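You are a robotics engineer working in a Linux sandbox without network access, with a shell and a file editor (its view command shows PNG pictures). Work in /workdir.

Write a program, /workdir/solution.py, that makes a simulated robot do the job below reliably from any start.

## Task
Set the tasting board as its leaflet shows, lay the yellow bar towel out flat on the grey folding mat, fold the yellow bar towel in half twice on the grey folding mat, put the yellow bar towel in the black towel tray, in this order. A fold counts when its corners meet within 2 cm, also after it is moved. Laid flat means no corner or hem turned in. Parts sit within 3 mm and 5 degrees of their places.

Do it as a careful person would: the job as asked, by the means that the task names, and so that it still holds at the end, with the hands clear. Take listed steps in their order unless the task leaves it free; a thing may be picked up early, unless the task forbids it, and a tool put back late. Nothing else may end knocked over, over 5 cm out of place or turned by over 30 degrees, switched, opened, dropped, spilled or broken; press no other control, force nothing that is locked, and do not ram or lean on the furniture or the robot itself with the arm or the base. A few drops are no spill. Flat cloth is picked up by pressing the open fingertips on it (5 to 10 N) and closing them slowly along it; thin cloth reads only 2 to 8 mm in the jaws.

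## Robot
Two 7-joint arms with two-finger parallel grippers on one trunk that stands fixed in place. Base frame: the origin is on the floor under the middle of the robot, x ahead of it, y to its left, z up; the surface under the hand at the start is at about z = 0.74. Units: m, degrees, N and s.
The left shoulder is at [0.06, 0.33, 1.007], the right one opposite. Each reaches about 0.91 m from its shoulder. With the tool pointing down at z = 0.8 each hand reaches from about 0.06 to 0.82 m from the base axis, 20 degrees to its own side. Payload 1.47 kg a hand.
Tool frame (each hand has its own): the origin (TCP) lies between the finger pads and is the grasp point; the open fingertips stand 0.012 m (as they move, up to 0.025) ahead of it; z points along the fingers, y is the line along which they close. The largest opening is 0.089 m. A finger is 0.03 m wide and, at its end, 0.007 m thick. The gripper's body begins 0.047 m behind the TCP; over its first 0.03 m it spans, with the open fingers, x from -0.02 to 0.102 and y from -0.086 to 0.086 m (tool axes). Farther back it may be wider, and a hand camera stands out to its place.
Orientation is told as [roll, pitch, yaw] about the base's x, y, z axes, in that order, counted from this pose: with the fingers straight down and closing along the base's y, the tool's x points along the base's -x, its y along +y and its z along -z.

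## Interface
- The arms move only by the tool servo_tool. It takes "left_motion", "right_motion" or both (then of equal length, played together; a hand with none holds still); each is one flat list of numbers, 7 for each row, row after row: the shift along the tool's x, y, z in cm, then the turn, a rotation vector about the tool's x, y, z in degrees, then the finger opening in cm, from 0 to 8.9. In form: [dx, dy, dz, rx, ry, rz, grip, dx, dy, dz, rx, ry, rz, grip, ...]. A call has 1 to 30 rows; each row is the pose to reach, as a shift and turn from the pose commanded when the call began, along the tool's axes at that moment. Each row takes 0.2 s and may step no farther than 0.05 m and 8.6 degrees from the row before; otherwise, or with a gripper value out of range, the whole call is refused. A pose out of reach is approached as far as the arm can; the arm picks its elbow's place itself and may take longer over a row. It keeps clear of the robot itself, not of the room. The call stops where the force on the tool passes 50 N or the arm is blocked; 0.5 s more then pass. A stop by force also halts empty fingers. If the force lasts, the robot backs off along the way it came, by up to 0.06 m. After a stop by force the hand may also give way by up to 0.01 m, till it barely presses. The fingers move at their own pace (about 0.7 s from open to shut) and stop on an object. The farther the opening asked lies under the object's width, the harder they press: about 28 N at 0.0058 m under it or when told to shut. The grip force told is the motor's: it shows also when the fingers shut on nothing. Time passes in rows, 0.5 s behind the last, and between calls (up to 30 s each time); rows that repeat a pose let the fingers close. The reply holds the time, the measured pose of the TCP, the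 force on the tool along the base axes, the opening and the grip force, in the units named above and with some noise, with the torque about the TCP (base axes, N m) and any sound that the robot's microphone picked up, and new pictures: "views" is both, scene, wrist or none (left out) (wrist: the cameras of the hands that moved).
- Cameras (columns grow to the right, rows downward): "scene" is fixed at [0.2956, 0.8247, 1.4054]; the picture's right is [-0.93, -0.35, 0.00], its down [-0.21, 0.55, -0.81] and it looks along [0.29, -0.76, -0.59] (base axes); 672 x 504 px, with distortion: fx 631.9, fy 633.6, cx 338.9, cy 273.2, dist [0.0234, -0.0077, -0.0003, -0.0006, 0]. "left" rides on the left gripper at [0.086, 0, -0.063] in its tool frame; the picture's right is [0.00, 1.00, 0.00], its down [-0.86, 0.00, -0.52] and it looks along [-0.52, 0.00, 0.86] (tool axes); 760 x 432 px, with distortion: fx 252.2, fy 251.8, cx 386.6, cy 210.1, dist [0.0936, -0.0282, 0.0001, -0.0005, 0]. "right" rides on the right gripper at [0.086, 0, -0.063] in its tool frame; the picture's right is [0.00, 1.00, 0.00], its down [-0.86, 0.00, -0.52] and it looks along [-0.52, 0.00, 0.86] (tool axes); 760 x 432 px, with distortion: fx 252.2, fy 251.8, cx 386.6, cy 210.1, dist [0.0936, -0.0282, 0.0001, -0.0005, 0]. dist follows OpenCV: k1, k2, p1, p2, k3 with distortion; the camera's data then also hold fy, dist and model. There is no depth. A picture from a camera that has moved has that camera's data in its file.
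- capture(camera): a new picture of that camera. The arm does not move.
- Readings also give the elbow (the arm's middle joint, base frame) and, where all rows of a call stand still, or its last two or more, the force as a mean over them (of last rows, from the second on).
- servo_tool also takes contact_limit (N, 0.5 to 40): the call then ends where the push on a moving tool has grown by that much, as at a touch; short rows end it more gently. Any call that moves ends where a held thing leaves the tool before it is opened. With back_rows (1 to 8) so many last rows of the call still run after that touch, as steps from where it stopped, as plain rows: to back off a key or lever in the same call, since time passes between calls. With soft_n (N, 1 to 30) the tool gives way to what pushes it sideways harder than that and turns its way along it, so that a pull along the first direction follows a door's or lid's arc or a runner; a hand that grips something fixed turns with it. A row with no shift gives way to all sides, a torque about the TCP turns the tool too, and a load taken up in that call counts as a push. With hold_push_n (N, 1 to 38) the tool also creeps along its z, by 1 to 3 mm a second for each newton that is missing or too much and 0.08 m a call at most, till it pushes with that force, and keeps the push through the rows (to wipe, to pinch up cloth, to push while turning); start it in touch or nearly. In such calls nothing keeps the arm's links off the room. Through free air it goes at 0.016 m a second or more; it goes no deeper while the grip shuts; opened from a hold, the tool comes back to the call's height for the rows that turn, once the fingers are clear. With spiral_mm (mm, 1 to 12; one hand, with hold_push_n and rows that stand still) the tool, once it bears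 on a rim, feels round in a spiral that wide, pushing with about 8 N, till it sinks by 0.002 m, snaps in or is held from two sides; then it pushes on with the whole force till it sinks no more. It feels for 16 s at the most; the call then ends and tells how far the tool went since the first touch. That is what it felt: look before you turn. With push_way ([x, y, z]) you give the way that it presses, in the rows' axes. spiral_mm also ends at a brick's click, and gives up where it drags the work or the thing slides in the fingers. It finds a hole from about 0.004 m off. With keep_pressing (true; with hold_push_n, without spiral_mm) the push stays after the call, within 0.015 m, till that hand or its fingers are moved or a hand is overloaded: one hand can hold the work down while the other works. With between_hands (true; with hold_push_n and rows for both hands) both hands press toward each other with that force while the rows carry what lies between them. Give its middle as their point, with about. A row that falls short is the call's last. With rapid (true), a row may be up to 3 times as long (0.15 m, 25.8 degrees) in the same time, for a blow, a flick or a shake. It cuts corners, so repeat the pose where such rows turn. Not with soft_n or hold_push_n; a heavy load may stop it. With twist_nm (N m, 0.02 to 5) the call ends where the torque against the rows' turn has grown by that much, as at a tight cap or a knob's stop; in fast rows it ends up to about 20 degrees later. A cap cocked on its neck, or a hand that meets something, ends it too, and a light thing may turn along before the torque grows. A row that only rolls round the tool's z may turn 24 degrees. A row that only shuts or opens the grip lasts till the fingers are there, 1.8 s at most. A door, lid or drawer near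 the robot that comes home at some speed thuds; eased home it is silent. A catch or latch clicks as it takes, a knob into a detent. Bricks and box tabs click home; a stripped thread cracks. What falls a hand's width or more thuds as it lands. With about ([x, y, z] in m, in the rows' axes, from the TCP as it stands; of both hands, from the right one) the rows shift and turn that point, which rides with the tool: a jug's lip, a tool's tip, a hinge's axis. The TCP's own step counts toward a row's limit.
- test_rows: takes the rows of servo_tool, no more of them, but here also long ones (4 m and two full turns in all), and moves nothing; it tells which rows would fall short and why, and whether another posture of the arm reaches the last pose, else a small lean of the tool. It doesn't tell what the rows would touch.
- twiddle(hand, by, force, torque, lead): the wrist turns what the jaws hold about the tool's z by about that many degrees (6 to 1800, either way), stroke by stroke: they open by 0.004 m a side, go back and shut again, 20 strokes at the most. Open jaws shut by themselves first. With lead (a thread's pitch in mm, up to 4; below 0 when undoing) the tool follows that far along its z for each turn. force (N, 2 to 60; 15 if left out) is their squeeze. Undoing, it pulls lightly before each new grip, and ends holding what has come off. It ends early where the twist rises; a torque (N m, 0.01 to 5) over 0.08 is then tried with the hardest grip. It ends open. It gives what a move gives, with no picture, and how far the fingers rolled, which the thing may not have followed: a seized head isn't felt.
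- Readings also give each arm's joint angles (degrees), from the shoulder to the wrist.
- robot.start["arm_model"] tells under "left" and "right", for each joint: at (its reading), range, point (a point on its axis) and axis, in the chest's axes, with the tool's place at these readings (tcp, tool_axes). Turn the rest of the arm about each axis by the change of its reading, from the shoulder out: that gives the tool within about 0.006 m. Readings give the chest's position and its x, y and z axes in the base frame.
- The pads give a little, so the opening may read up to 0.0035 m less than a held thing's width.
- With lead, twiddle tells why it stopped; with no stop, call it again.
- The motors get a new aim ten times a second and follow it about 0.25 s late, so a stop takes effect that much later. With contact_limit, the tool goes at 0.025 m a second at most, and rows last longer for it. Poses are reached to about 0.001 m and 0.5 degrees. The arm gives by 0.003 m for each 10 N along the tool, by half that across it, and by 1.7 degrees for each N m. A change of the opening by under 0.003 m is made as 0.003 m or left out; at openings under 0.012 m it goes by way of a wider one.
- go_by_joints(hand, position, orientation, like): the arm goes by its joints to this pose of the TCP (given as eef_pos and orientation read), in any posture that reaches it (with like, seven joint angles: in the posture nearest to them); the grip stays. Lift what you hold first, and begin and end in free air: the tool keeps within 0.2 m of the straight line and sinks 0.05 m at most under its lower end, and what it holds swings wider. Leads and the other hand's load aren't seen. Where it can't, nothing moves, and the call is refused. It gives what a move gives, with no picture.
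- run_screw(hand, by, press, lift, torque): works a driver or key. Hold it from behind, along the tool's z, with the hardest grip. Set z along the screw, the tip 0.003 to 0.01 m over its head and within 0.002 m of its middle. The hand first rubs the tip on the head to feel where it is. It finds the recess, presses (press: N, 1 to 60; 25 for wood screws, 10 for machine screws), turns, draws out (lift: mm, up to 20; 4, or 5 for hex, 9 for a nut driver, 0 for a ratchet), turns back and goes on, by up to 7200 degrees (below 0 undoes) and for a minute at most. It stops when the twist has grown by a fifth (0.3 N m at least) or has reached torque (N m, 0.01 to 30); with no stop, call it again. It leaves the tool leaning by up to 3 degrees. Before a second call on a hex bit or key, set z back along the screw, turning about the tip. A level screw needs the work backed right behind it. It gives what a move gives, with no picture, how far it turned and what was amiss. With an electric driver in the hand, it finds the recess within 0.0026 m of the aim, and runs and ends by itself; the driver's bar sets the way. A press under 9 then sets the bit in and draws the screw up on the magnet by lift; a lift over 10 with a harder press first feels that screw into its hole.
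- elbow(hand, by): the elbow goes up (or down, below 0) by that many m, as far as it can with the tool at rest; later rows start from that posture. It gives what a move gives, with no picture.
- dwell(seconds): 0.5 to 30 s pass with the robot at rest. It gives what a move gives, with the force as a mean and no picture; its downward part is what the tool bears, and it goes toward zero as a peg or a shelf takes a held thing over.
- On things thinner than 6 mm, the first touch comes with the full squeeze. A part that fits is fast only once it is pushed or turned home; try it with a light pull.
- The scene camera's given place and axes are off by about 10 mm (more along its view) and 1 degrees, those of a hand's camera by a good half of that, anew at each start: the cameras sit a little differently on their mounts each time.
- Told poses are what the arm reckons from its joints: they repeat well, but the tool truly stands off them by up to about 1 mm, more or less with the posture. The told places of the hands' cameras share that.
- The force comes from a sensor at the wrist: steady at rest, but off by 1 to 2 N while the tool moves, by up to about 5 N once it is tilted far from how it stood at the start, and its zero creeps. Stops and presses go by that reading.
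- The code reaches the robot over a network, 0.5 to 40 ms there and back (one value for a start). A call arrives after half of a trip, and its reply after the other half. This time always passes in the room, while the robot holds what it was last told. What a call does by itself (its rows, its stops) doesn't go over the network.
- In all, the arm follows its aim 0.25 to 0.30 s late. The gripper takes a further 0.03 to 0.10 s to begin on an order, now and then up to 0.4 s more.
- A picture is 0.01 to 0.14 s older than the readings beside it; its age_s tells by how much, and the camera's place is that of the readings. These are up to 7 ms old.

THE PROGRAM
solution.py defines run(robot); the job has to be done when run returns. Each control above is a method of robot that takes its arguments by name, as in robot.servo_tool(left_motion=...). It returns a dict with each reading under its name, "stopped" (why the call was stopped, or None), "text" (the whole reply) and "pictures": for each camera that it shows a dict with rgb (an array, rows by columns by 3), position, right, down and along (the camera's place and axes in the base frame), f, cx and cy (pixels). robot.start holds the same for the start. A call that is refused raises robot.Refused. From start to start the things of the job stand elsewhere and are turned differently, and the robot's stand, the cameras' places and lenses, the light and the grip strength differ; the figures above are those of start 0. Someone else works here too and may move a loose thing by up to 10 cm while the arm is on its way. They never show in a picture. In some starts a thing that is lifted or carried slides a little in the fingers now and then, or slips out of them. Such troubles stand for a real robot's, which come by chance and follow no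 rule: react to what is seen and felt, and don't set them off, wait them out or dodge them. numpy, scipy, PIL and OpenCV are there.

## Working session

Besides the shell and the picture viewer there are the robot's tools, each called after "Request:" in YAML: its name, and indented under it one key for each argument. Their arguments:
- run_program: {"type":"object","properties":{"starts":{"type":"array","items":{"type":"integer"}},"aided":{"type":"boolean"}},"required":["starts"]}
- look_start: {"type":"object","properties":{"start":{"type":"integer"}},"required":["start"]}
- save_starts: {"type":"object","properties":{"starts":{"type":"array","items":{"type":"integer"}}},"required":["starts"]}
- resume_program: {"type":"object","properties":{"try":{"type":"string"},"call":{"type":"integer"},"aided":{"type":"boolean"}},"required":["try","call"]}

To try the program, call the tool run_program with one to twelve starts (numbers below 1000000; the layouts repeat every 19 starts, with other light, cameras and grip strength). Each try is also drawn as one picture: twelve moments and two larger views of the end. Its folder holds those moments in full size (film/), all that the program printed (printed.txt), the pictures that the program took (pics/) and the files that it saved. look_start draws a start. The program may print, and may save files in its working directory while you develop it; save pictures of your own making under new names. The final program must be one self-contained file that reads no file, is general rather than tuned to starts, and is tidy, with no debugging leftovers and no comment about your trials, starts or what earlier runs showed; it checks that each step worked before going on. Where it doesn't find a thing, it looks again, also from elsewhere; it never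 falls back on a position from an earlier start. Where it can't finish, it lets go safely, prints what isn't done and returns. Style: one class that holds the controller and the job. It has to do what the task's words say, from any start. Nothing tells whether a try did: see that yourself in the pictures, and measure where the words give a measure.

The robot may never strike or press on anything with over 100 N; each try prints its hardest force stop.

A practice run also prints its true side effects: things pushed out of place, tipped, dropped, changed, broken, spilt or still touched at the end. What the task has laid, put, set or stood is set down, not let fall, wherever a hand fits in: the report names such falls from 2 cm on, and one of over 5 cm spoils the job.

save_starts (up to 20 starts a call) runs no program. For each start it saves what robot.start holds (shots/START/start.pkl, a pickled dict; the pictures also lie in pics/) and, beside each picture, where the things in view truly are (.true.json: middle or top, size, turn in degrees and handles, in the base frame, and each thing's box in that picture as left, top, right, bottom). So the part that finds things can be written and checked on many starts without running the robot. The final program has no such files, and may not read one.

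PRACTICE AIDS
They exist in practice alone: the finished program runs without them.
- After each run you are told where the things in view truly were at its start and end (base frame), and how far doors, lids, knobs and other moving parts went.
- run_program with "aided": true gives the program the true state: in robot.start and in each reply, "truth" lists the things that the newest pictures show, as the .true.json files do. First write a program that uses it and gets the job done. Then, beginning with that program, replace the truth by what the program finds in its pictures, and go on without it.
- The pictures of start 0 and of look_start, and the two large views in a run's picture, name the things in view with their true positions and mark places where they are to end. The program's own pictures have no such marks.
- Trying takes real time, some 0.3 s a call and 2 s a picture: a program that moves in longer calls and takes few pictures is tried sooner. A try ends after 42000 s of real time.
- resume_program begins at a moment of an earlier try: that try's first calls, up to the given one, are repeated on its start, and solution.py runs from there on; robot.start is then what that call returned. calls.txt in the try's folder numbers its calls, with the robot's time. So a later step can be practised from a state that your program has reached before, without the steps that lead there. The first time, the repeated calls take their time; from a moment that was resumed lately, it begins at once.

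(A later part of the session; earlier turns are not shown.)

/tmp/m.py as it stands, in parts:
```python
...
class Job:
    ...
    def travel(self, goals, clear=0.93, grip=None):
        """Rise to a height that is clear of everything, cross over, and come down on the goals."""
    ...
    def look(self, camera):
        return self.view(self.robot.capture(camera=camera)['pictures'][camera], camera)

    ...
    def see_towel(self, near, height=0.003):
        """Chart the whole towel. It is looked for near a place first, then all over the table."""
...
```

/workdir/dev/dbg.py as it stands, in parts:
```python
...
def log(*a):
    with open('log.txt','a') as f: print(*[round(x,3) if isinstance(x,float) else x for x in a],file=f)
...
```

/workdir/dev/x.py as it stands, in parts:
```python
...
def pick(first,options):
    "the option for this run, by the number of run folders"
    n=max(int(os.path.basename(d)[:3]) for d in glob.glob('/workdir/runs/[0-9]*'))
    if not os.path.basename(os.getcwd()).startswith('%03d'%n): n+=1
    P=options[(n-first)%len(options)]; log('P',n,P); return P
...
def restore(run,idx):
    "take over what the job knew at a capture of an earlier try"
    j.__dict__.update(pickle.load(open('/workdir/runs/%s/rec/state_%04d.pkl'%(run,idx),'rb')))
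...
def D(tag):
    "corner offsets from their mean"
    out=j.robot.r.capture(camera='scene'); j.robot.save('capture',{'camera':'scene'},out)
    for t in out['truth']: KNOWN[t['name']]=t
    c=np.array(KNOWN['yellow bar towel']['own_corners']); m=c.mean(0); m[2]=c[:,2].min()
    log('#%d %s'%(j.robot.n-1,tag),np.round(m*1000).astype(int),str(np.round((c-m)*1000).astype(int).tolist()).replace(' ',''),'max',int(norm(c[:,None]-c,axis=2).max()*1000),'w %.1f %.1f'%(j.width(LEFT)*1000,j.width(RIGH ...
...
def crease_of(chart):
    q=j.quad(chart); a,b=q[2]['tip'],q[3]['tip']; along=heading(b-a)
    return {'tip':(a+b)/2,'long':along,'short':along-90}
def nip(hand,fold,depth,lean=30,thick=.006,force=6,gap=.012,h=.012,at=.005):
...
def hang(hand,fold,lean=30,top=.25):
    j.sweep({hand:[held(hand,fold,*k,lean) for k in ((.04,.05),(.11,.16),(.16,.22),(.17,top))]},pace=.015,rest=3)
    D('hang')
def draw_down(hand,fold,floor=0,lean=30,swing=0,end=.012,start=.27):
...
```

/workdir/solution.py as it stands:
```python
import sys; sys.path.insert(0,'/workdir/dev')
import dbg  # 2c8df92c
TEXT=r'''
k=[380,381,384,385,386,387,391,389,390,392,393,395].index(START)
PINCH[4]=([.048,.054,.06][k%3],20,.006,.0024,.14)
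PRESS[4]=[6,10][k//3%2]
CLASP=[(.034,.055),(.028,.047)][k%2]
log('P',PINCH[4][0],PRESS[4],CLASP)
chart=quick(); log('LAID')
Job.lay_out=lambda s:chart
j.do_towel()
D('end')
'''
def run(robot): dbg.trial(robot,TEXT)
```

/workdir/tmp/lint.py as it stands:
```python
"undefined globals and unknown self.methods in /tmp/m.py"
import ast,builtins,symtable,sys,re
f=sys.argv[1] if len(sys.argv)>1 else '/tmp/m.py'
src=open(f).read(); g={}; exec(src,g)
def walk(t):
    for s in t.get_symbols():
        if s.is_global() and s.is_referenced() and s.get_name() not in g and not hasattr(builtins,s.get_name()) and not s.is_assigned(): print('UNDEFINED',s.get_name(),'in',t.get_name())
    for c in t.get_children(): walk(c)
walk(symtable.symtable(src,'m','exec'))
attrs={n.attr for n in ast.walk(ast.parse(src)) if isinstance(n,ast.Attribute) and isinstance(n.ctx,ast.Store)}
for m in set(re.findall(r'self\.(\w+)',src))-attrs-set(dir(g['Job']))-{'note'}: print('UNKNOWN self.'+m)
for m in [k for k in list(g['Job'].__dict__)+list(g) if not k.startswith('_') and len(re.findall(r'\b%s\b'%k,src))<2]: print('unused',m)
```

```bash
cd /workdir && cat src/50_cloth.py src/60_towel.py
```

```text
    # ------------------------------------------------------------------ seeing the towel

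    def chart(self, view, height=0.003):
        """The towel as a view shows it, seen from above: maps of cloth, stripe and what is shown, and its outline."""
        def blur(image, size):
            return cv2.GaussianBlur(image.astype(np.float32), (0, 0), size / CELL)

        things = self.others() + [({'solids': [block(0.13, 0.055, 0, 0.024)]}, self.board)]
        shown = self.level(view, view['free'] & ~self.shadow(view, things, 0), TOWEL_AREA, height, CELL) > 0.99
        red, green, blue = cv2.split(self.level(view, view['image'], TOWEL_AREA, height, CELL))
        tint = blur((1.8 * green - 0.8 * red - blue) / (red + green + 20), 0.001) * (red > 0.9 * green) * shown
        yellow = ramp(tint / np.maximum(ndimage.maximum_filter(blur(tint, 0.003), 21), 0.11), 0.25, 0.75)
        glare = (np.minimum(red, green) > 250) & (yellow > 0.3)
        core = ndimage.binary_opening((yellow > 0.9) | glare, iterations=2)
        near = blur(core, 0.008)
        light = np.minimum(*(colour * near / (blur(colour * core, 0.008) + 1e-3) for colour in (red, green)))
        stripe = ramp(light, 0.8, 0.96) * (1 - yellow) * (near > 0.03) * shown
        labels, count = ndimage.label(ndimage.binary_closing(yellow + stripe > 0.5, iterations=2))
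        inside = ndimage.binary_erosion(labels, iterations=3) & (stripe > 0.8)
        sizes = np.minimum(*(ndimage.sum(part, labels, range(1, count + 1)) * CELL ** 2 for part in (core, 6 * inside)))
        if not count or sizes.max() < 0.002:
            return None
        cloth = ndimage.binary_fill_holes(labels == sizes.argmax() + 1)
        rim, clear = cloth & ~ndimage.binary_erosion(cloth), ndimage.binary_erosion(shown, iterations=2)
        return {'cloth': cloth, 'stripe': np.float32(stripe * cloth), 'area': cloth.sum() * CELL ** 2,
                'rim': self.places(rim), 'free rim': self.places(rim & clear), 'middle': self.places(cloth).mean(0),
                'whole': clear[rim].mean() > 0.97}

    @staticmethod
    def places(mask):
        return np.argwhere(mask) * CELL + np.array(TOWEL_AREA)[:, 0]

    def read(self, chart, layer, points):
        return self.sample(chart[layer], ((points - np.array(TOWEL_AREA)[:, 0]) / CELL)[..., ::-1])

    def corners(self, chart):
        """The towel's own corners that lie open, told from folds by how the stripes end; the surest first.

        Each has its tip, the headings of its long and short hem, and a score.
        """
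        def mean(layer, start, end, offsets):
            return np.max([self.read(chart, layer, ends[:, None] + np.linspace((start, v), (end, v), 7) @ axes).mean(1)
                           for v in offsets], 0)

        stripe = cv2.GaussianBlur(chart['stripe'], (0, 0), 1.5)
        slope = (cv2.Sobel(stripe, -1, 0, 1) + 1j * cv2.Sobel(stripe, -1, 1, 0)) ** 2
        grain = np.degrees(np.angle(-ndimage.gaussian_filter(slope, 4)))[stripe > 0.7] / 2
        longs = np.tile(np.r_[grain, grain + 180], 2)
        shorts = longs + np.repeat((90, -90), len(longs) // 2)
        axes = np.stack([unit(longs).T, unit(shorts).T], 1)
        ends = np.tile(self.places(stripe > 0.7), (4, 1)) - 0.022 * axes[:, 0]
        if not len(ends):
            return []
        scores = np.prod([ramp(mean(layer, *lines), wrong, right) for layer, wrong, right, *lines in CORNER], 0)
        beyond = mean('cloth', -0.016, -0.008, [0, 0.02]), mean('cloth', 0.005, 0.05, [-0.032])
        scores *= 1 - 0.7 * abs(beyond[0] - beyond[1])
        corners = []
        while scores.max() > 0.2:
            i = scores.argmax()
            near = norm(ends - ends[i], axis=1) < 0.03
            tip = ends[near & (scores > 0.8 * scores[i]) & ((axes * axes[i]).sum((1, 2)) > 1.8)].mean(0) - 0.0145 * axes[i, 1]
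            on_top = min(beyond[0][i], beyond[1][i]) > 0.5
            corners.append({'tip': tip if on_top else self.tip(chart, tip, (longs[i] + shorts[i]) / 2, 0.025),
                            'long': longs[i], 'short': shorts[i], 'score': scores[i], 'on top': on_top})
            scores[near] = 0
        return corners

    @staticmethod
    def tip(chart, near, inward, radius):
        """The point of the outline near a place that stands out farthest against a heading."""
        rim = chart['rim'][norm(chart['rim'] - near, axis=1) < radius]
        if not len(rim):
            return near
        depth = rim @ unit(inward)
        return rim[depth < depth.min() + 0.002].mean(0) - 0.002 * unit(inward)

    @staticmethod
    def edge(chart, near, inward, rim='free rim'):
        """Where the outline crosses a heading within 3 cm of a place."""
        depth, aside = ((chart[rim] - near) @ unit(way) for way in (inward, inward + 90))
        depth = depth[(abs(depth) < 0.03) & (abs(aside) < 0.015)]
        if len(depth) < 4:
            raise Mishap('the towel is not where it was')
        return near + (np.median(depth) - CELL / 2) * unit(inward)

    def end(self, chart, corner, inset):
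        """The point of the short edge at a corner that lies that far from the long hem."""
        along = 0.03 * unit(corner['long'])
        hem = self.edge(chart, corner['tip'] + along, corner['short'])
        return self.edge(chart, hem - along + inset * unit(corner['short']), corner['long'], 'rim')

    def peak(self, chart, inward):
        """The outline's foremost point against a heading, as a corner, with how much blunter than square it is."""
        tip = self.tip(chart, chart['middle'], inward, 1)
        blunt = np.ptp(chart['rim'][(chart['rim'] - tip) @ unit(inward) < 0.01] @ unit(inward + 90)) / 2 - 0.01
        return {'tip': tip, 'long': inward + 45, 'short': inward - 45, 'blunt': blunt,
                'score': ramp(blunt, 0.06, 0), 'on top': False}

    def quad(self, chart):
        """The four corners of the outline: near left, far left, far right, near right."""
        turn = wrap(cv2.minAreaRect(chart['rim'].astype(np.float32))[2], 90)
        corners = [self.peak(chart, turn + inward) for inward in (-45, -135, 135, 45)]
        for i, corner in enumerate(corners):
            sides = sorted((corners[k]['tip'] - corner['tip'] for k in (i - 1, i - 3)), key=norm)
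            corner.update(short=heading(sides[0]), long=heading(sides[1]), score=max(corner['score'], 0.6))
        return corners

    def likely_corners(self, chart):
        """The corners that show as such, and the points of the outline, which may be corners that are rolled up."""
        if min(abs(self.misfit(chart, *sides)).max() for sides in ((BREADTH, LENGTH), (LENGTH, BREADTH))) < 0.05:
            return self.quad(chart)
        corners = [{**corner, 'score': corner['score'] ** (4 if corner['on top'] else 0.6)} for corner in self.corners(chart)]
        corners = [corner for corner in corners if corner['score'] > 0.66]
        for peak in sorted((self.peak(chart, inward) for inward in range(0, 360, 10)), key=lambda peak: peak['blunt']):
            if all(norm(peak['tip'] - corner['tip']) > 0.05 for corner in corners):
                known = any(norm(peak['tip'] - tip) < 0.045 for tip in self.laid_corners)
                peak['score'] *= 0.9 if known else 0.4
                corners += [peak, {**peak, 'long': peak['short'], 'short': peak['long']}]
        return corners

    def misfit(self, chart, breadth, length):
        """How far the outline's sides and area are from those of a rectangle that lies across the robot's front."""
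        tips = np.array([corner['tip'] for corner in self.quad(chart)])
        sides = norm(tips - np.roll(tips, -1, 0), axis=1)
        bulge = (chart['area'] - cv2.contourArea(tips.astype(np.float32))) / length
        return np.r_[sides - (breadth, length, breadth, length), bulge]

    def see_close(self, hand, height=0.003):
        """Chart what the hand's camera shows of the towel."""
        chart = self.chart(self.look(hand), height)
        if chart is None:
            raise Mishap('the towel is not where it was')
        return chart

    def look_down(self, hand, xy, height=1.1):
        """A view from above of a place, with the other hand out of the way."""
        offset = xy - (0.1, 0) - SHOULDER[hand]
        over = aim(SHOULDER[hand] + offset * min(1, 0.68 / norm(offset)), height, 180 * SIDE[hand], (25, 0))
        self.travel({**REST, hand: over}, grip=OPEN)
        return self.look(hand)

    def see_towel(self, near, height=0.003):
        """Chart the whole towel. It is looked for near a place first, then all over the table."""
        for place in (near, *(self.mat[:2, 3] + shift for shift in ((0.2, 0), (0, 0), (0.15, -0.25), (0.15, 0.3)))):
            for _ in range(3):
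                chart = self.chart(self.look_down(RIGHT if place[1] < 0.1 else LEFT, place), height)
                if chart is None:
                    break
                if chart['whole'] or norm(chart['middle'] - place) < 0.03:
                    return chart
                place = chart['middle']
        raise RuntimeError('cannot find the towel')

    def see_tray(self, views):
        pose = self.find_flat(views, TRAY, 0.3)
        self.tray = self.tray if pose is None else pose
        return pose is not None

    def calibrate_right(self):
        """Fit the right hand's camera to the board and the mat, as the left one has found them."""
        views = []
        for *shift, yaw, lean in ((0.1, 0.06, -90, 0), (0.08, -0.05, -180, 20), (0.12, 0.14, -180, 25), (0.1, -0.08, -270, 0)):
            self.travel({**REST, RIGHT: aim(self.mat[:2, 3] + shift, 1.07, yaw, (lean, 0))}, grip=OPEN)
            views.append(self.look(RIGHT))
        lines = [carry(pose, line) for shape, pose in ((BOARD, self.board), (MAT, self.mat)) for line in shape['lines']]
        self.calibrate(views, {'solids': [], 'step': 0.006, 'lines': lines}, np.eye(4), np.zeros(6))

    # ------------------------------------------------------------------ handling cloth

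    def holds(self, hand):
        return self.grip[hand] == 0 and self.width(hand) > 0.0008

    def clear_way(self, hand):
        self.travel({other: REST[other] for other in HANDS if other != hand})

    def hover(self, spots, width, clear=0.93):
        """Bring hands over their (place, yaw), at a height for a close look."""
        if not self.travel({hand: aim(xy, 0.86, yaw) for hand, (xy, yaw) in spots.items()}, clear, width):
            raise Mishap('a hand does not reach the towel')

    def touch_down(self, spots, width):
        """Set the fingertips of each hand on the cloth at its (place, yaw)."""
        def fingers(hand, up):
            return aim(spots[hand][0], TABLE + tip_length(width) + up, spots[hand][1])

        self.move({hand: [fingers(hand, 0.06), fingers(hand, 0.025)] for hand in spots}, grip=width)
        for hand in spots:
            if norm(self.pose(hand)[:2] - spots[hand][0]) > 0.005 or not self.feel(hand, fingers(hand, -0.01), 2):
                raise Mishap('a hand does not reach the towel')

    def work_fingers(self, outward, widths, **options):
        """Take the fingers through some openings. Toward a hand's heading, only the finger on that side moves."""
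        self.play({hand: [(self.shifted(hand, (0, 0) if way is None else (width - widths[0]) / 2 * unit(way)), width)
                          for width in widths] for hand, way in outward.items()}, **options)

    def gather(self, spots, span, force, outward=None):
        """Press the open fingertips on the cloth and close them slowly along it."""
        self.touch_down(spots, span)
        self.work_fingers(dict.fromkeys(spots, outward), (span, *np.linspace(span, 0.013, int(span / 0.007)), 0, 0, 0),
                          hold_push_n=force)
        self.move({hand: [self.shifted(hand, up=0.008)] for hand in spots}, rest=1)
        self.note('gather', [round(self.width(hand) * 1000, 1) for hand in spots])
        return min(map(self.width, spots))

    def pinch(self, hand, edge, inward, yaw, depth, force):
        """Pin the cloth with one fingertip, that deep inside an edge, and sweep the edge up to it with the other."""
        span = depth + 0.01
        return self.gather({hand: (edge + (depth - span / 2) * unit(inward), yaw)}, span, force, inward + 180)

    def release(self, outward, span=0.05):
        """Open toward each hand's heading, so that the pinched cloth springs flat, and rise."""
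        self.work_fingers(outward, (0, *np.linspace(0.013, span, 4), span, span))
        self.move({hand: [self.shifted(hand, up=0.08)] for hand in outward}, pace=0.02)

    def sweep(self, ways, **options):
        """Move hands that hold the towel. If one loses it they go on; False once neither has it."""
        for _ in range(3):
            if self.move(ways, **options) or not any(map(self.holds, ways)):
                break
            lead = next(iter(ways))
            last = np.argmin([norm(pose[:3] - self.told[lead][:3]) for pose in ways[lead]])
            ways = {hand: way[min(last + 1, len(way) - 1):] for hand, way in ways.items()}
        return any(map(self.holds, ways))

    def let_go(self):
        """Set down whatever the hands hold, and draw them back."""
        for hand in HANDS:
            if self.holds(hand) or (self.held and hand == LEFT):
                self.go(hand, aim(self.told[hand], max(min(self.told[hand][2], 0.87), 0.78), self.told[hand][3]), pace=0.02)
                self.feel(hand, aim(self.told[hand], 0.76, self.told[hand][3]), 2)
                self.go(hand, grip=0.06, rest=4)
        self.held = None
        self.travel(REST)

    # ------------------------------------------------------------------ laying the towel out

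    def board_end(self):
        """How far to the right the board reaches."""
        return carry(self.board, rectangle(0.1275, 0.0525, 0))[:, 1].min()

    def towel_place(self):
        """The middle of the open towel's place on the mat, clear of the board."""
        x, y = self.mat[:2, 3]
        return vec(x, np.clip(self.board_end() - 0.235, y - 0.038, y))

    def make_room(self):
        """Nudge the board to the left, by less than 5 cm, if it covers the towel's place on the mat."""
        shift = min(self.mat[1, 3] + 0.225 - self.board_end(), 0.044)
        if shift < 0.03:
            return
        way = 90 + wrap(heading(self.board[:2, 0]) - 90, 180)
        end = self.board[:2, 3] - 0.1275 * unit(way)

        def fingers(past, z):
            return aim(end + (past - 0.02) * unit(way), z, way, 20 * unit(way))

        self.travel({**REST, LEFT: fingers(-0.03, 0.88)}, grip=0.06)
        if self.fit_board([self.look(LEFT)], slide=4):
            end = self.board[:2, 3] - 0.1275 * unit(way)
            self.go(LEFT, fingers(-0.015, TABLE + 0.0285), pace=0.02)
            self.feel(LEFT, fingers(shift, TABLE + 0.0285), 15)
            self.go(LEFT, fingers(-0.015, 0.79), fingers(-0.015, 0.9))
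        self.set_board()

    def has_room(self, hand, xy, spare=0.0):
        """Whether the hand can pinch at this place, clear of the tray and the board."""
        gaps = [(abs(carry(np.linalg.inv(pose), (*xy, TABLE))[:2]) - half).max()
                for pose, half in ((self.tray, (0.12, 0.155)), (self.board, (0.14, 0.08)))]
        return min(gaps) > 0 and 0.17 < norm(xy - SHOULDER[hand]) < REACH + spare and xy[0] > self.mat[0, 3] - 0.19

    def pair_plan(self, pair):
        """How to lift the towel by two corners, and what that is worth.

        The plan names the hem between them, the hand that goes first, how far it draws the other corner
        into reach, the hand that still falls short if any, and each hand's first and last yaw.
        """
        line = pair[LEFT]['tip'] - pair[RIGHT]['tip']
        swing = wrap(90 - heading(line))
        arms = [np.linspace(SHOULDER[hand], pair[hand]['tip'], 20) for hand in HANDS]
        worth = pair[LEFT]['score'] * pair[RIGHT]['score'] * (1 - abs(swing) / 900) * (abs(swing) < 125)
        worth *= ramp(norm(arms[0][:, None] - arms[1], axis=2).min(), 0.08, 0.14)
        for hem, length, gain in (('long', LENGTH, 3), ('short', BREADTH, 1.2)):
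            if all(corner['score'] > 0.4 and abs(wrap(corner[hem] - heading(-SIDE[hand] * line))) < 20
                   for hand, corner in pair.items()):
                worth *= gain if abs(norm(line) - length) < 0.06 else 0.5
        worth *= 0.5 if norm(line) > LENGTH + 0.03 else 1
        hem = 'long' if norm(line) > 0.3 else 'short'
        first, second = sorted(HANDS, key=lambda hand: pair[hand]['tip'][0])
        draws = np.outer(np.arange(0, 0.09 if norm(line) > 0.25 else 0.01, 0.01), SIDE[first] * unit(heading(line)))
        far = norm(pair[second]['tip'] + draws - SHOULDER[second], axis=1)
        draw = draws[np.maximum(far, REACH - 0.004).argmin()]
        short = first if norm(pair[first]['tip'] - SHOULDER[first]) > REACH else second if far.min() > REACH else None
        yaws = {}
        for hand, corner in pair.items():
            easy = easy_yaw(hand, corner['tip'])
            bend = 90 * np.sign(wrap(corner[hem] - diagonal(corner)))
            turn = swing + wrap(-135 * SIDE[hand] - diagonal(corner) - bend - swing)
            last = min(vec(225, 45)[:1 + (hem == 'long')] * SIDE[hand], key=lambda last: abs(last - turn - easy))
            yaws[hand] = last - turn, last
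            worth *= (abs(last - turn - easy) < 160) * (0.93 if bend * SIDE[hand] > 0 else 1)
        return {'worth': worth * (0.8 if short else 1), 'pair': pair, 'hem': hem, 'order': (first, second),
                'draw': draw, 'short': short, 'yaws': yaws}

    def take_corner(self, hand, corner, yaw, slack=0.03):
        """Pinch a corner, after a close look that finds it within some slack of its place."""
        inward = diagonal(corner)
        for depth in (0.036, 0.042):
            self.hover({hand: (corner['tip'] + 0.012 * unit(inward), yaw)}, depth + 0.01, clear=0.93 * (depth < 0.04))
            chart = self.see_close(hand)
            tips = [self.tip(chart, corner['tip'], inward, slack + 0.02)]
            if corner['on top']:
                tips = [seen['tip'] for seen in self.corners(chart) if abs(wrap(seen['long'] - corner['long'])) < 30]
            tips = [tip for tip in tips if norm(tip - corner['tip']) < slack]
            self.note('corner', hand, corner['tip'], tips)
            if not tips:
                break
            if self.pinch(hand, tips[0], inward, yaw, depth, 5) > 0.0016:
                return
            self.release({hand: inward + 180})
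        raise Mishap('a corner of the towel is missed')

    def take_pair(self, plan):
        """Pinch a corner with each hand. The first one makes way for the second, or draws it into reach."""
        pair, (first, second) = plan['pair'], plan['order']
        line = pair[first]['tip'] - pair[second]['tip']
        away = unit(heading(line))
        self.clear_way(first)
        self.take_corner(first, pair[first], plan['yaws'][first][0])
        taken = self.shifted(first)
        if norm(line) < 0.25:
            self.go(first, aim(taken[:2] + 0.02 * away, 0.78, taken[3], -30 * away))
        else:
            self.go(first, self.shifted(first, plan['draw'], 0.015), pace=0.015)
        try:
            self.take_corner(second, {**pair[second], 'tip': pair[second]['tip'] + plan['draw']},
                             plan['yaws'][second][0], 0.03 + 0.7 * norm(plan['draw']))
        except Mishap:
            self.travel({second: REST[second]})
            self.go(first, taken, pace=0.015)
            self.release({first: diagonal(pair[first]) + 180})
            raise

    def tauten(self, hang, gap):
        """Draw the hands apart till the hem between them pulls. Returns the gap at which it is just slack."""
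        def pull():
            return (self.reading['right_force'][1] - self.reading['left_force'][1]) / 2

        slack = pull()
        while gap < LENGTH + 0.03 and all(map(self.holds, HANDS)) and pull() - slack < 0.7:
            gap += 0.006
            self.move({hand: [hang(hand, gap)] for hand in HANDS}, rest=2)
        self.note('taut', gap, pull() - slack)
        return gap - 0.002 - 0.002 * np.clip(pull() - slack, 0, 4)

    def spread(self, yaws, hem):
        """Lift the towel by what the hands hold till it hangs free, and draw it down flat toward the robot."""
        def station(hand, gap, share):
            """A hand's pose on the slope, from 1 at its top to 0 at its end."""
            x, y = self.towel_place()
            if hem == 'long':
                drop, lean, end = 0.255, 28, (x - 0.11, y)
            else:
                drop, lean, end = 0.38, 60, (max(0.28, x - 0.15), min(y + 0.05, -0.13))
            back, up, lean = (np.interp(share, (0, 0.1, 0.8, 0.95, 1), values) for values in (
                (0, 0.03, drop - 0.025, drop + 0.06, drop + 0.06), (0.008, 0.025, drop - 0.035, drop + 0.01, drop + 0.03),
                (0, 0, 0.9 * lean, lean, lean)))
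            inward = 12 * (hem == 'short') * min(1, 5 * up)
            return aim(vec(*end) + (back, SIDE[hand] * gap / 2), 0.766 + up, yaws[hand], (lean, -SIDE[hand] * inward))

        def lift(hand, share, rise):
            start, end = self.told[hand], station(hand, gap, 1)
            pose = start + (end - start) * (share, share, rise, share, rise, share)
            if len(yaws) == 2:
                line = self.told[LEFT][:2] - self.told[RIGHT][:2]
                turned = unit(heading(line) + share * wrap(90 - heading(line))) * (norm(line) + share * (gap - norm(line)))
                pose[:2] += SIDE[hand] / 2 * (turned - (1 - share) * line - share * vec(0, gap))
            return pose

        gap = 0.2 if hem == 'short' else min(norm(self.told[LEFT][:2] - self.told[RIGHT][:2]), 0.35)
        course = (0, 0.2), (0.15, 0.65), (0.4, 0.85), (0.7, 0.95), (1, 1)
        if not self.sweep({hand: [lift(hand, *knot) for knot in course] for hand in yaws}, pace=0.03, rest=4):
            return
        if all(map(self.holds, HANDS)):
            gap = self.tauten(lambda hand, gap: station(hand, gap, 1), gap)
            hem = 'long' if gap > 0.32 else 'short'
        if self.sweep({hand: [station(hand, gap, share) for share in (1, 0.95, 0.8, 0.1, 0)] for hand in yaws}, pace=0.03):
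            self.release({hand: 135 * SIDE[hand] for hand in yaws if self.holds(hand)})

    def inside(self, chart, hand):
        """The places well inside the outline that a hand can work at; any in its reach if none is clear of things."""
        depth = ndimage.distance_transform_edt(chart['cloth']) * CELL
        places = self.places(depth > min(0.035, 0.7 * depth.max()))[::10]
        places = places[norm(places - SHOULDER[hand], axis=1) < REACH]
        roomy = [self.has_room(hand, place) for place in places]
        return places[roomy] if any(roomy) else places

    def shove(self, chart, hand, tip):
        """Press the open fingertips on the towel, and slide it as it lies till a corner is in the hand's reach."""
        way = heading(SHOULDER[hand] - tip)
        shift = (norm(SHOULDER[hand] - tip) - REACH + 0.015) * unit(way)
        xy = min(self.inside(chart, hand), key=lambda place: norm(place - tip - 0.06 * unit(way)), default=None)
        if xy is None:
            return self.fetch(chart)
        spot = {hand: (xy, easy_yaw(hand, xy) + wrap(way - easy_yaw(hand, xy), 180))}
        self.clear_way(hand)
        self.hover(spot, 0.06)
        self.touch_down(spot, 0.06)
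        self.play(self.steps({hand: [self.told[hand], self.shifted(hand, shift)]}, pace=0.008), hold_push_n=6)
        self.go(hand, self.shifted(hand, up=0.08), pace=0.02)
        self.laid_corners = [corner + shift for corner in self.laid_corners]

    def fetch(self, chart):
        """Pick the towel up anywhere with one hand, and draw it out on the mat."""
        hand = LEFT if chart['middle'][1] > 0 else RIGHT
        places = self.inside(chart, hand)
        if not len(places):
            raise RuntimeError('the towel is out of reach')
        spot = {hand: (places[self.dice.integers(len(places))], 225 * SIDE[hand])}
        self.clear_way(hand)
        self.hover(spot, 0.05)
        self.gather(spot, 0.05, 6)
        self.spread({hand: 225 * SIDE[hand]}, 'short')

    def stroke(self, corner, under):
        """Smooth a curled corner outward with shut fingers. One that curls under is first rolled inward."""
        def fingers(depth, up):
            return aim(corner['tip'] + depth * unit(inward), TABLE + tip_length(0) + up, yaw)

        inward = diagonal(corner)
        hand = LEFT if corner['tip'][1] > self.mat[1, 3] else RIGHT
        yaw = easy_yaw(hand, corner['tip']) + wrap(inward + 90 - easy_yaw(hand, corner['tip']), 180)
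        self.travel({**REST, hand: fingers(0.004 if under else 0.045, 0.06)}, grip=0)
        if under:
            self.go(hand, fingers(0.004, 0.02), pace=0.02)
            self.feel(hand, fingers(0.025, -0.008), 2)
            up = self.told[hand][2] - fingers(0, 0)[2]
            self.play(self.steps({hand: [fingers(0.035, up), fingers(0.012 - corner['blunt'], up)]}, pace=0.005), hold_push_n=3)
        else:
            self.go(hand, fingers(0.045, 0.006), pace=0.02)
            self.go(hand, fingers(0.002, 0.006), pace=0.006)
            self.feel(hand, fingers(0.002, -0.01), 5)
        self.go(hand, self.shifted(hand, up=0.06), pace=0.02)

    def lies_open(self, chart, slack):
        """Whether the whole towel lies along the mat and on it."""
        tips = np.array([(*corner['tip'], TABLE) for corner in self.quad(chart)])
        beyond = abs(carry(np.linalg.inv(self.mat), tips)[:, :2]) - (0.17, 0.245)
        return abs(self.misfit(chart, BREADTH, LENGTH)).max() < slack and beyond.max() < 0.012

    def open_further(self, chart, chance):
        """Take one step toward the open towel; chance is how much the choice of corners is left to the dice."""
        corners = self.likely_corners(chart)
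        self.note('corners', [(c['tip'], round(float(c['score']), 2)) for c in corners[:6]])
        pairs = [dict(zip(HANDS, two)) for two in itertools.permutations(corners, 2)]
        plans = [self.pair_plan(pair) for pair in pairs
                 if all(self.has_room(hand, corner['tip'], 0.07) for hand, corner in pair.items())]
        plan = max(plans, key=lambda plan: plan['worth'] * (1 - chance * self.dice.random()), default={'worth': 0})
        if plan['worth'] < 0.05:
            self.note('fetch')
            return self.fetch(chart)
        self.note('pair', {k: v for k, v in plan.items() if k != 'pair'}, [c['tip'] for c in plan['pair'].values()])
        if plan['short']:
            return self.shove(chart, plan['short'], plan['pair'][plan['short']]['tip'])
        self.take_pair(plan)
        self.spread({hand: plan['yaws'][hand][1] for hand in HANDS}, plan['hem'])
        self.laid_corners = [self.told[hand][:2] for hand in HANDS if plan['pair'][hand]['score'] > 0.6]

    def lay_out(self):
        """Lay the towel out flat on the mat and return its chart."""
        strokes = 0
        for turn in itertools.count():
            chart = self.see_towel(self.towel_place() + (0.12, 0.03))
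            curled = {i: corner for i, corner in enumerate(self.quad(chart)) if corner['blunt'] > (0.006 if strokes else 0.0035)}
            self.note('flat?', 'blunt', vec(*[c['blunt'] for c in self.quad(chart)]) * 1000, 'misfit', self.misfit(chart, BREADTH, LENGTH) * 1000)
            if self.lies_open(chart, 0.018) and not curled:
                return chart
            if turn == 8:
                raise RuntimeError('the towel does not lie flat')
            try:
                if self.lies_open(chart, 0.035) and curled and strokes < 2:
                    strokes += 1
                    for i, corner in curled.items():
                        self.stroke(corner, (i == 0) == (strokes == 1))
                else:
                    strokes = 0
                    self.open_further(chart, 0.8 * ramp(turn, 3, 8))
            except Mishap as error:
                self.note('mishap', error)
                self.let_go()
```

```bash
cd /workdir && cat tmp/x.sh tmp/mk.sh tmp/tr.py; cat runs/091_start386/log.txt | tail -30; grep -n "" runs/091_start386/calls.txt | sed -n 158,168p
```

```text
# x.sh < trial text : makes solution.py
cd /workdir; { printf "import sys; sys.path.insert(0,'/workdir/dev')\nimport dbg  # %s\nTEXT=r'''\n" "$(cat src/*.py dev/x.py | md5sum | cut -c1-8)"; cat; printf "'''\ndef run(robot): dbg.trial(robot,TEXT)\n"; } > solution.py
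# stub that runs src/ with recording; the checksum tells versions apart
cd /workdir; cat src/*.py > /tmp/m.py; python tmp/lint.py || exit 1
printf "import sys; sys.path.insert(0,'/workdir/dev')\nimport dbg  # %s\ndef run(robot): dbg.launch(robot)\n" "$(md5sum < /tmp/m.py | cut -c1-8)" > solution.py
import sys,re,glob,json,numpy as np
# tr.py run-prefix : corners relative to D at each look after LAID, between the notes
for d in sorted(glob.glob('/workdir/runs/%s*'%sys.argv[1])):
    L=open(d+'/log.txt').read().split('\n'); 
    if 'LAID' not in L: continue
    print('==',d[-12:],L[0]); last=None; on=False; frm=sys.argv[2] if len(sys.argv)>2 else 'FOLD1'; to=sys.argv[3] if len(sys.argv)>3 else 'zzz'
    prev=''
    for l in L[L.index('LAID'):]:
        m=re.match(r'(#\d+) look \w+ (\[\[.*?\]\]) top (\d+)',l)
        if frm in l and not on: on=True; print(prev)
        if m:
            c=np.array(json.loads(m[2])); s='%s D%s A-B%s C-D%s A-D%s top %s'%(m[1],c[3],c[0]-c[1],c[2]-c[3],c[0]-c[3],m[3]); s=re.sub(r'\[ +','[',re.sub(' +',' ',s)); prev=s
            if on and (last is None or abs(c-last).max()>3): print(s)
            last=c
        elif on and re.search('lifter|clasp|RuntimeE',l): print('    ',l.strip()[:60])
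        if on and to in l: break
  t280 FOLD1 [-2.879 -2.54  -3.06   7.5    4.464]
#129 look left [[483,-445,744],[487,-439,751],[484,-33,748],[487,-33,747]] top 758 open 0.52 d 10 3 412 406 412 406
  t286 K [ 358.07  -433.747] [ 357.894 -435.556] 88.668
  t294 lifter 1.78 3.0
#137 look right [[400,-433,781],[415,-433,781],[486,-52,748],[489,-52,747]] top 910 open 0.37 d 14 3 392 388 391 389
#139 look right [[400,-433,781],[415,-433,781],[486,-52,748],[489,-52,747]] top 910 open 0.37 d 14 3 392 388 391 389
#141 look right [[400,-433,781],[415,-433,781],[486,-52,748],[489,-52,747]] top 910 open 0.37 d 14 3 392 388 391 389
  t308 low -23.672 41.0
  t313 clasp 3.0
#145 look right [[399,-431,783],[427,-439,784],[486,-54,748],[489,-54,747]] top 909 open 0.38 d 29 3 389 391 388 391
#152 look left [[471,-417,949],[485,-390,952],[489,-120,748],[492,-119,747]] top 954 open 0.36 d 30 3 360 338 359 339
  t334 goal [ 493.09  -119.066] 174.939
#156 look right [[489,-126,792],[487,-115,758],[489,-118,748],[492,-117,747]] top 792 open 0.26 d 35 3 45 10 44 12
#163 look right [[497,-110,745],[496,-112,741],[490,-117,743],[494,-116,741]] top 767 open 0.27 d 4 4 7 8 10 4
  t362 FOLD2 [ 1.165 -2.63   3.024 -0.654  2.134]
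#165 look right [[497,-110,745],[496,-112,741],[490,-117,743],[494,-116,741]] top 767 open 0.27 d 4 4 7 8 10 4
  t366 K [ 357.712 -117.982] [ 356.271 -123.937] -85.424
  t375 lifter -0.469 3.7
#173 look left [[419,-132,786],[412,-137,754],[411,-137,756],[405,-137,751]] top 898 open 0.14 d 33 7 38 2 31 7
#175 look left [[419,-132,786],[412,-137,754],[411,-137,756],[405,-137,751]] top 898 open 0.14 d 33 7 38 2 31 7
#177 look left [[419,-132,786],[412,-137,754],[411,-137,756],[405,-137,751]] top 898 open 0.14 d 33 7 38 2 31 7
  t391 low -10.44 21.75
  t400 clasp 4.4
#181 look left [[415,-136,786],[410,-140,755],[409,-139,757],[409,-141,752]] top 898 open 0.13 d 31 5 34 2 29 3
#189 look left [[746,155,1072],[772,169,1065],[771,170,1067],[742,194,1024]] top 1074 open 0.09 d 30 57 61 2 29 56
  t423 tray seen True [721.337 255.562] [720.397 253.617]
#193 look left [[756,333,794],[784,344,783],[781,346,784],[754,330,745]] top 794 open 0.24 d 32 50 49 3 29 50
#200 look left [[753,353,752],[786,355,747],[788,358,745],[754,316,745]] top 790 open 0.27 d 33 54 37 4 36 50
  t448 TRAY [-10.051  -7.223   4.752   0.439  10.305]
#202 end [770 346 745] [[-17,8,7],[16,10,2],[18,13,0],[-16,-29,0]] max 54 w 88.8 88.8
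158:158 353.6 s servo_tool
159:159 355.3 s servo_tool
160:160 358.1 s servo_tool
161:161 359.3 s go_by_joints
162:162 361.6 s servo_tool
163:163 361.7 s capture
164:164 366.2 s servo_tool
165:165 366.2 s capture
166:166 367.9 s servo_tool
167:167 370.2 s servo_tool
168:168 373.9 s servo_tool
```

```bash
cd /workdir && sh tmp/x.sh <<'E'
restore('091_start386',163)
P=pick(92,[(.026,30),(.034,30),(.022,30),(.030,0)])
depth,lean=P
D('start')
chart=j.see_towel(vec(FOLD_X+.07,j.mat[1,3]-.05),.01)
fold=crease_of(chart); log(fold)
fold=nip(LEFT,fold,depth,lean)
D('nipped')
j.travel({RIGHT:aim((.25,fold['tip'][1]+.1),.9,-180,(50,0))}) if 0 else None
hang(LEFT,fold,lean)
j.look(LEFT)
draw_down(LEFT,fold,0,lean)
j.look(LEFT)
E
cat solution.py | head -5; cat dev/dbg.py
```

```text
import sys; sys.path.insert(0,'/workdir/dev')
import dbg  # d73b4c50
TEXT=r'''
restore('091_start386',163)
P=pick(92,[(.026,30),(.034,30),(.022,30),(.030,0)])
"Records every call so that a try can be replayed offline."
import pickle, numpy as np, os, glob, traceback, time
np.set_printoptions(precision=3,suppress=True,linewidth=220)
def log(*a):
    with open('log.txt','a') as f: print(*[round(x,3) if isinstance(x,float) else x for x in a],file=f)
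class Rec:
    def __init__(s,r):
        s.r=r; s.Refused=r.Refused; s.start=r.start; s.n=0; os.makedirs('rec',exist_ok=True); s.save('start',{},r.start)
    job=None
    def save(s,name,kw,out):
        pickle.dump((name,kw,dict(out)),open('rec/%04d_%s.pkl'%(s.n,name),'wb'))
        if s.job and name=='capture': pickle.dump({k:v for k,v in s.job.__dict__.items() if k not in('robot','reading')},open('rec/state_%04d.pkl'%s.n,'wb'))
        s.n+=1
    def __getattr__(s,name):
        def f(**kw):
            out=getattr(s.r,name)(**kw); s.save(name,kw,out)
            if name=='capture':
                t=[t for t in out.get('truth') or [] if 'towel' in t['name'] and 'own_corners' in t]
                if t:
                    c=np.array(t[0]['own_corners']); d=[np.linalg.norm(c[a]-c[b]) for a,b in ((0,1),(3,2),(0,3),(1,2),(0,2),(1,3))]
                    t=[str(np.round(c*1000).astype(int).tolist()).replace(' ',''),'top',int(t[0]['top_z']*1000),'open',t[0]['lies_open'],'d',*[int(x*1000) for x in d]]
                log('#%d look'%(s.n-1),kw['camera'],*t)
            elif name=='servo_tool':
                ex=[l for l in out['text'].split('\n') if ':' not in l or len(l)>110]
                if ex and 'as much as was asked' not in ex[0] and 'contact_limit' not in kw: log('#%d !!'%(s.n-1),str(ex)[:300])
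            elif name=='test_rows' and 'short' in out['text']: log('#%d test'%(s.n-1),out['text'].replace('\n',' ')[:400])
            return out
        return f
def launch(robot,step=None):
    src=''.join(open(f).read() for f in sorted(glob.glob('/workdir/src/*.py'))); open('main.py','w').write(src)
    g={}; exec(compile(src,'main.py','exec'),g); g['Job'].note=lambda s,*a:log('  t%.0f'%s.reading['time_s'],*a); g['print']=lambda *a:(log('PRINT',*a),print(*a))
    try:
        r=Rec(robot); j=r.job=g['Job'](r)
        if step: step(j,g)
        else: j.run()
    except Exception as e: log(traceback.format_exc()); print('EXC',repr(e)[:100])
def trial(robot,text):
    "Run the text with src and dev/x.py in its namespace; j is the job."
    def step(j,g):
        g.update(j=j,log=log); exec(compile(open('/workdir/dev/x.py').read(),'x.py','exec'),g); exec(compile(text,'trial','exec'),g)
    launch(robot,step)
```

Request:
resume_program:
  try: "091_start386"
  call: 163
  aided: true

```text
start 386: the program ran to its end; ended at 405 s after 24 calls; force stops 0; side effects: none; picture: runs/092_start386/film.png
truly, at the start (base frame, m): tasting board middle [0.515, 0.138, 0.752], turned -86.0 degrees; orange tasting cup middle [0.405, 0.16, 0.766], turned 90.0 degrees; orange name sign middle [0.317, 0.201, 0.78], turned 88.0 degrees; green tasting cup middle [0.399, 0.271, 0.766], turned 36.0 degrees; green name sign middle [0.315, 0.119, 0.78], turned -28.0 degrees; purple tasting cup middle [0.337, 0.366, 0.766], turned 32.0 degrees; purple name sign middle [0.382, 0.072, 0.78], turned 135.0 degrees; cocoa shaker middle [0.328, 0.055, 0.769], turned 174.0 degrees; yellow bar towel middle [0.711, -0.095, 0.744], its own corners [[0.67, 0.093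, 0.741], [0.736, -0.049, 0.743], [0.727, -0.177, 0.743], [0.666, 0.026, 0.742]], 44% lying open; grey folding mat top [0.47, -0.2, 0.74], turned 90.0 degrees; black towel tray inside top [0.72, 0.255, 0.744], turned 90.0 degrees; black towel tray middle [0.72, 0.255, 0.752], turned -90.0 degrees
truly, at the end (base frame, m): tasting board middle [0.515, 0.138, 0.752], turned -86.0 degrees; orange tasting cup middle [0.405, 0.16, 0.766], turned 90.0 degrees; orange name sign middle [0.317, 0.201, 0.78], turned 88.0 degrees; green tasting cup middle [0.399, 0.271, 0.766], turned 36.0 degrees; green name sign middle [0.315, 0.119, 0.78], turned -28.0 degrees; purple tasting cup middle [0.337, 0.366, 0.766], turned 32.0 degrees; purple name sign middle [0.382, 0.072, 0.78], turned 135.0 degrees; cocoa shaker middle [0.328, 0.055, 0.769], turned 174.0 degrees; yellow bar towel middle [0.435, -0.221, 0.745], its own corners [[0.509, -0.127, 0.742], [0.503, -0.129, 0.741], [0.48, -0.111, 0.744], [0.482, -0.123, 0.742]], 28% lying open; grey folding mat top [0.47, -0.2, 0.74], turned 90.0 degrees; black towel tray inside top [0.72, 0.255, 0.744], turned 90.0 degrees; orange t-shirt middle [0.46, -0.605, 0.749], its own corners (two of the hem, then the upper outer ends) [[0.488, -0.589, 0.748], [0.566, -0.511, 0.755], [0.54, -0.829, 0.741], [0.561, -0.538, 0.748]], the middle of its top edge [0.584, -0.574, 0.742], 46% lying open
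```

```bash
cd /workdir && cat runs/092_start386/log.txt; ls runs/092_start386/rec | grep capture; cat tmp/pics.py
```

```text
P 92 (0.026, 30)
#1 start [ 494 -114  741] [[3,4,4],[2,2,0],[-4,-3,2],[0,-2,0]] max 10 w 88.8 88.8
#3 look right [[497,-110,745],[496,-112,741],[490,-117,743],[494,-116,741]] top 767 open 0.27 d 4 4 7 8 10 4
{'tip': array([ 0.444, -0.313]), 'long': 179.91595625692753, 'short': 89.91595625692753}
#4 !! ['left hand out of reach, approached as far as the arm can: row 22 (row 22: the arm would meet the other arm; short by 0.03 m and 1.0 degrees)']
#8 look left [[497,-110,745],[496,-112,741],[490,-117,743],[494,-116,741]] top 767 open 0.27 d 4 4 7 8 10 4
#11 look left [[497,-110,745],[496,-112,741],[490,-117,743],[494,-116,741]] top 767 open 0.27 d 4 4 7 8 10 4
#12 !! ['left hand out of reach, approached as far as the arm can: row 6 (row 6: the arm is stretched; short by 0.002 m and 2.0 degrees)']
nip d 0.026 lean 30 edge [ 444. -315.] moved -2 up -0.2 W 5.6
#14 nipped [ 496 -116  742] [[7,-4,4],[1,2,1],[-6,0,2],[-2,1,0]] max 12 w 5.6 38.1
#16 hang [ 496 -142  786] [[20,7,29],[5,-4,23],[-12,1,0],[-13,-2,2]] max 43 w 5.6 38.1
#17 look left [[516,-135,815],[501,-146,809],[484,-142,786],[483,-144,788]] top 1004 open 0.06 d 19 3 43 28 43 27
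#20 down [ 494 -122  741] [[16,-5,1],[10,-7,0],[-14,11,3],[-12,-1,1]] max 33 w 5.6 38.1
#23 laid [ 494 -122  741] [[16,-5,1],[10,-7,0],[-14,11,3],[-12,-1,1]] max 33 w 30.0 38.1
#24 look left [[509,-127,742],[503,-129,741],[480,-111,744],[482,-123,742]] top 771 open 0.28 d 6 12 27 29 33 21
0001_capture.pkl
0003_capture.pkl
0008_capture.pkl
0011_capture.pkl
0014_capture.pkl
0016_capture.pkl
0017_capture.pkl
0020_capture.pkl
0023_capture.pkl
0024_capture.pkl
import sys,glob,pickle,cv2,numpy as np
# pics.py out cols scale crop|- dir:idx,idx ...
out,cols,sc,crop=sys.argv[1],int(sys.argv[2]),float(sys.argv[3]),sys.argv[4]; ims=[]
for a in sys.argv[5:]:
    d,ix=a.split(':')
    for i in ix.split(','):
        n,kw,o=pickle.load(open(glob.glob('/workdir/runs/%s/rec/%04d*'%(d,int(i)))[0],'rb')); im=o['pictures'][kw['camera']]['rgb'][:,:,::-1]
        if crop!='-': c=list(map(int,crop.split(','))); im=im[c[1]:c[3],c[0]:c[2]]
        im=cv2.resize(im,None,fx=sc,fy=sc,interpolation=cv2.INTER_CUBIC if sc>1 else cv2.INTER_AREA); cv2.putText(im,d.split('t')[-1]+' #'+i,(4,16),0,.5,(0,0,255),1); ims.append(im)
H=max(i.shape[0] for i in ims);W=max(i.shape[1] for i in ims); o=np.zeros(((len(ims)+cols-1)//cols*H,cols*W,3),np.uint8)
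for k,i in enumerate(ims): o[k//cols*H:k//cols*H+i.shape[0],k%cols*W:k%cols*W+i.shape[1]]=i
cv2.imwrite(out,o)
```

```bash
cd /workdir && python tmp/pics.py tmp/a.png 3 .62 100,0,660,432 092_start386:3,8,11,17,24 && python tmp/pics.py tmp/b.png 3 1.2 300,100,660,400 092_start386:14,16,20
```

```text
(no output)
```

View /workdir/tmp/a.png

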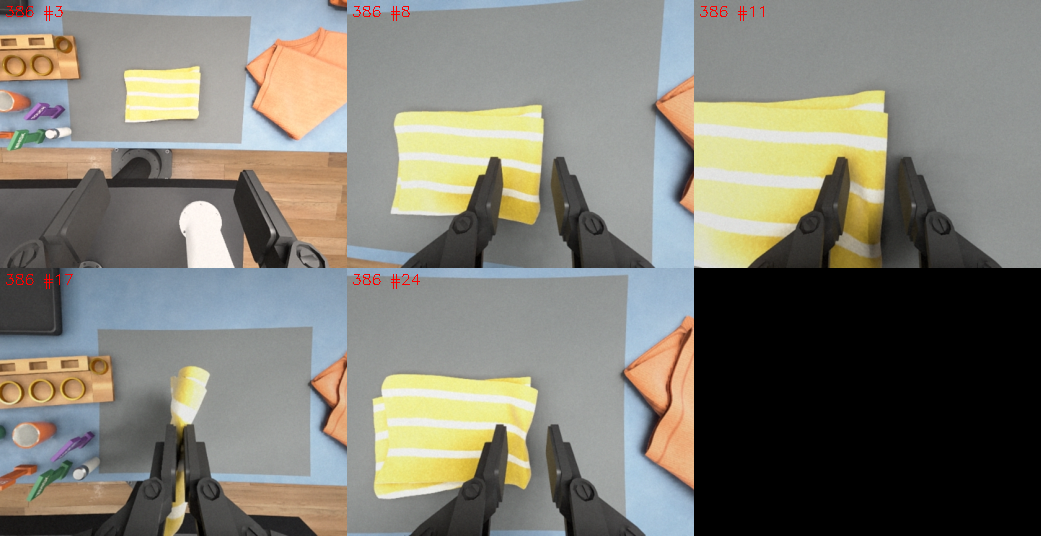

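View /workdir/tmp/b.png

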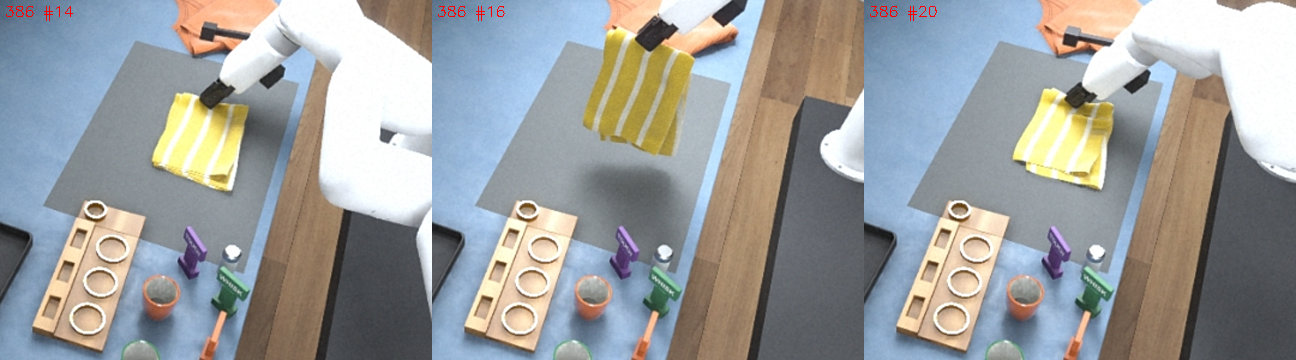

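```bash
cd /workdir && sh tmp/x.sh <<'E'
restore('091_start386',163)
P=pick(93,[(RIGHT,.026,0),(RIGHT,.036,0),(RIGHT,.046,0),(RIGHT,.02,0)])
hand,depth,lean=P
for k in range(2):
    chart=j.see_towel(vec(FOLD_X+.07,j.mat[1,3]-.05),.01)
    fold=crease_of(chart)
    fold=nip(hand,fold,depth,lean)
    D('nipped')
    hang(hand,fold,lean)
    j.look(hand)
    draw_down(hand,fold,0,lean)
E
```

```text
(no output)
```

Request:
resume_program:
  try: "091_start386"
  call: 163
  aided: true

```text
start 386: the program ran to its end; ended at 425 s after 38 calls; force stops 0; side effects: none; picture: runs/093_start386/film.png
truly, at the start (base frame, m): tasting board middle [0.515, 0.138, 0.752], turned -86.0 degrees; orange tasting cup middle [0.405, 0.16, 0.766], turned 90.0 degrees; orange name sign middle [0.317, 0.201, 0.78], turned 88.0 degrees; green tasting cup middle [0.399, 0.271, 0.766], turned 36.0 degrees; green name sign middle [0.315, 0.119, 0.78], turned -28.0 degrees; purple tasting cup middle [0.337, 0.366, 0.766], turned 32.0 degrees; purple name sign middle [0.382, 0.072, 0.78], turned 135.0 degrees; cocoa shaker middle [0.328, 0.055, 0.769], turned 174.0 degrees; yellow bar towel middle [0.711, -0.095, 0.744], its own corners [[0.67, 0.093, 0.741], [0.736, -0.049, 0.743], [0.727, -0.177, 0.743], [0.666, 0.026, 0.742]], 44% lying open; grey folding mat top [0.47, -0.2, 0.74], turned 90.0 degrees; black towel tray inside top [0.72, 0.255, 0.744], turned 90.0 degrees; black towel tray middle [0.72, 0.255, 0.752], turned -90.0 degrees
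truly, at the end (base frame, m): tasting board middle [0.515, 0.138, 0.752], turned -86.0 degrees; orange tasting cup middle [0.405, 0.16, 0.766], turned 90.0 degrees; orange name sign middle [0.317, 0.201, 0.78], turned 88.0 degrees; green tasting cup middle [0.399, 0.271, 0.766], turned 36.0 degrees; green name sign middle [0.315, 0.119, 0.78], turned -28.0 degrees; purple tasting cup middle [0.337, 0.366, 0.766], turned 32.0 degrees; purple name sign middle [0.382, 0.072, 0.78], turned 135.0 degrees; cocoa shaker middle [0.328, 0.055, 0.769], turned 174.0 degrees; yellow bar towel middle [0.431, -0.216, 0.746], its own corners [[0.509, -0.123, 0.741], [0.493, -0.138, 0.741], [0.462, -0.098, 0.742], [0.474, -0.119, 0.741]], 29% lying open; grey folding mat top [0.47, -0.2, 0.74], turned 90.0 degrees; black towel tray inside top [0.72, 0.255, 0.744], turned 90.0 degrees; orange t-shirt middle [0.46, -0.605, 0.749], its own corners (two of the hem, then the upper outer ends) [[0.488, -0.589, 0.748], [0.566, -0.511, 0.755], [0.54, -0.829, 0.741], [0.561, -0.538, 0.748]], the middle of its top edge [0.584, -0.574, 0.742], 46% lying open
```

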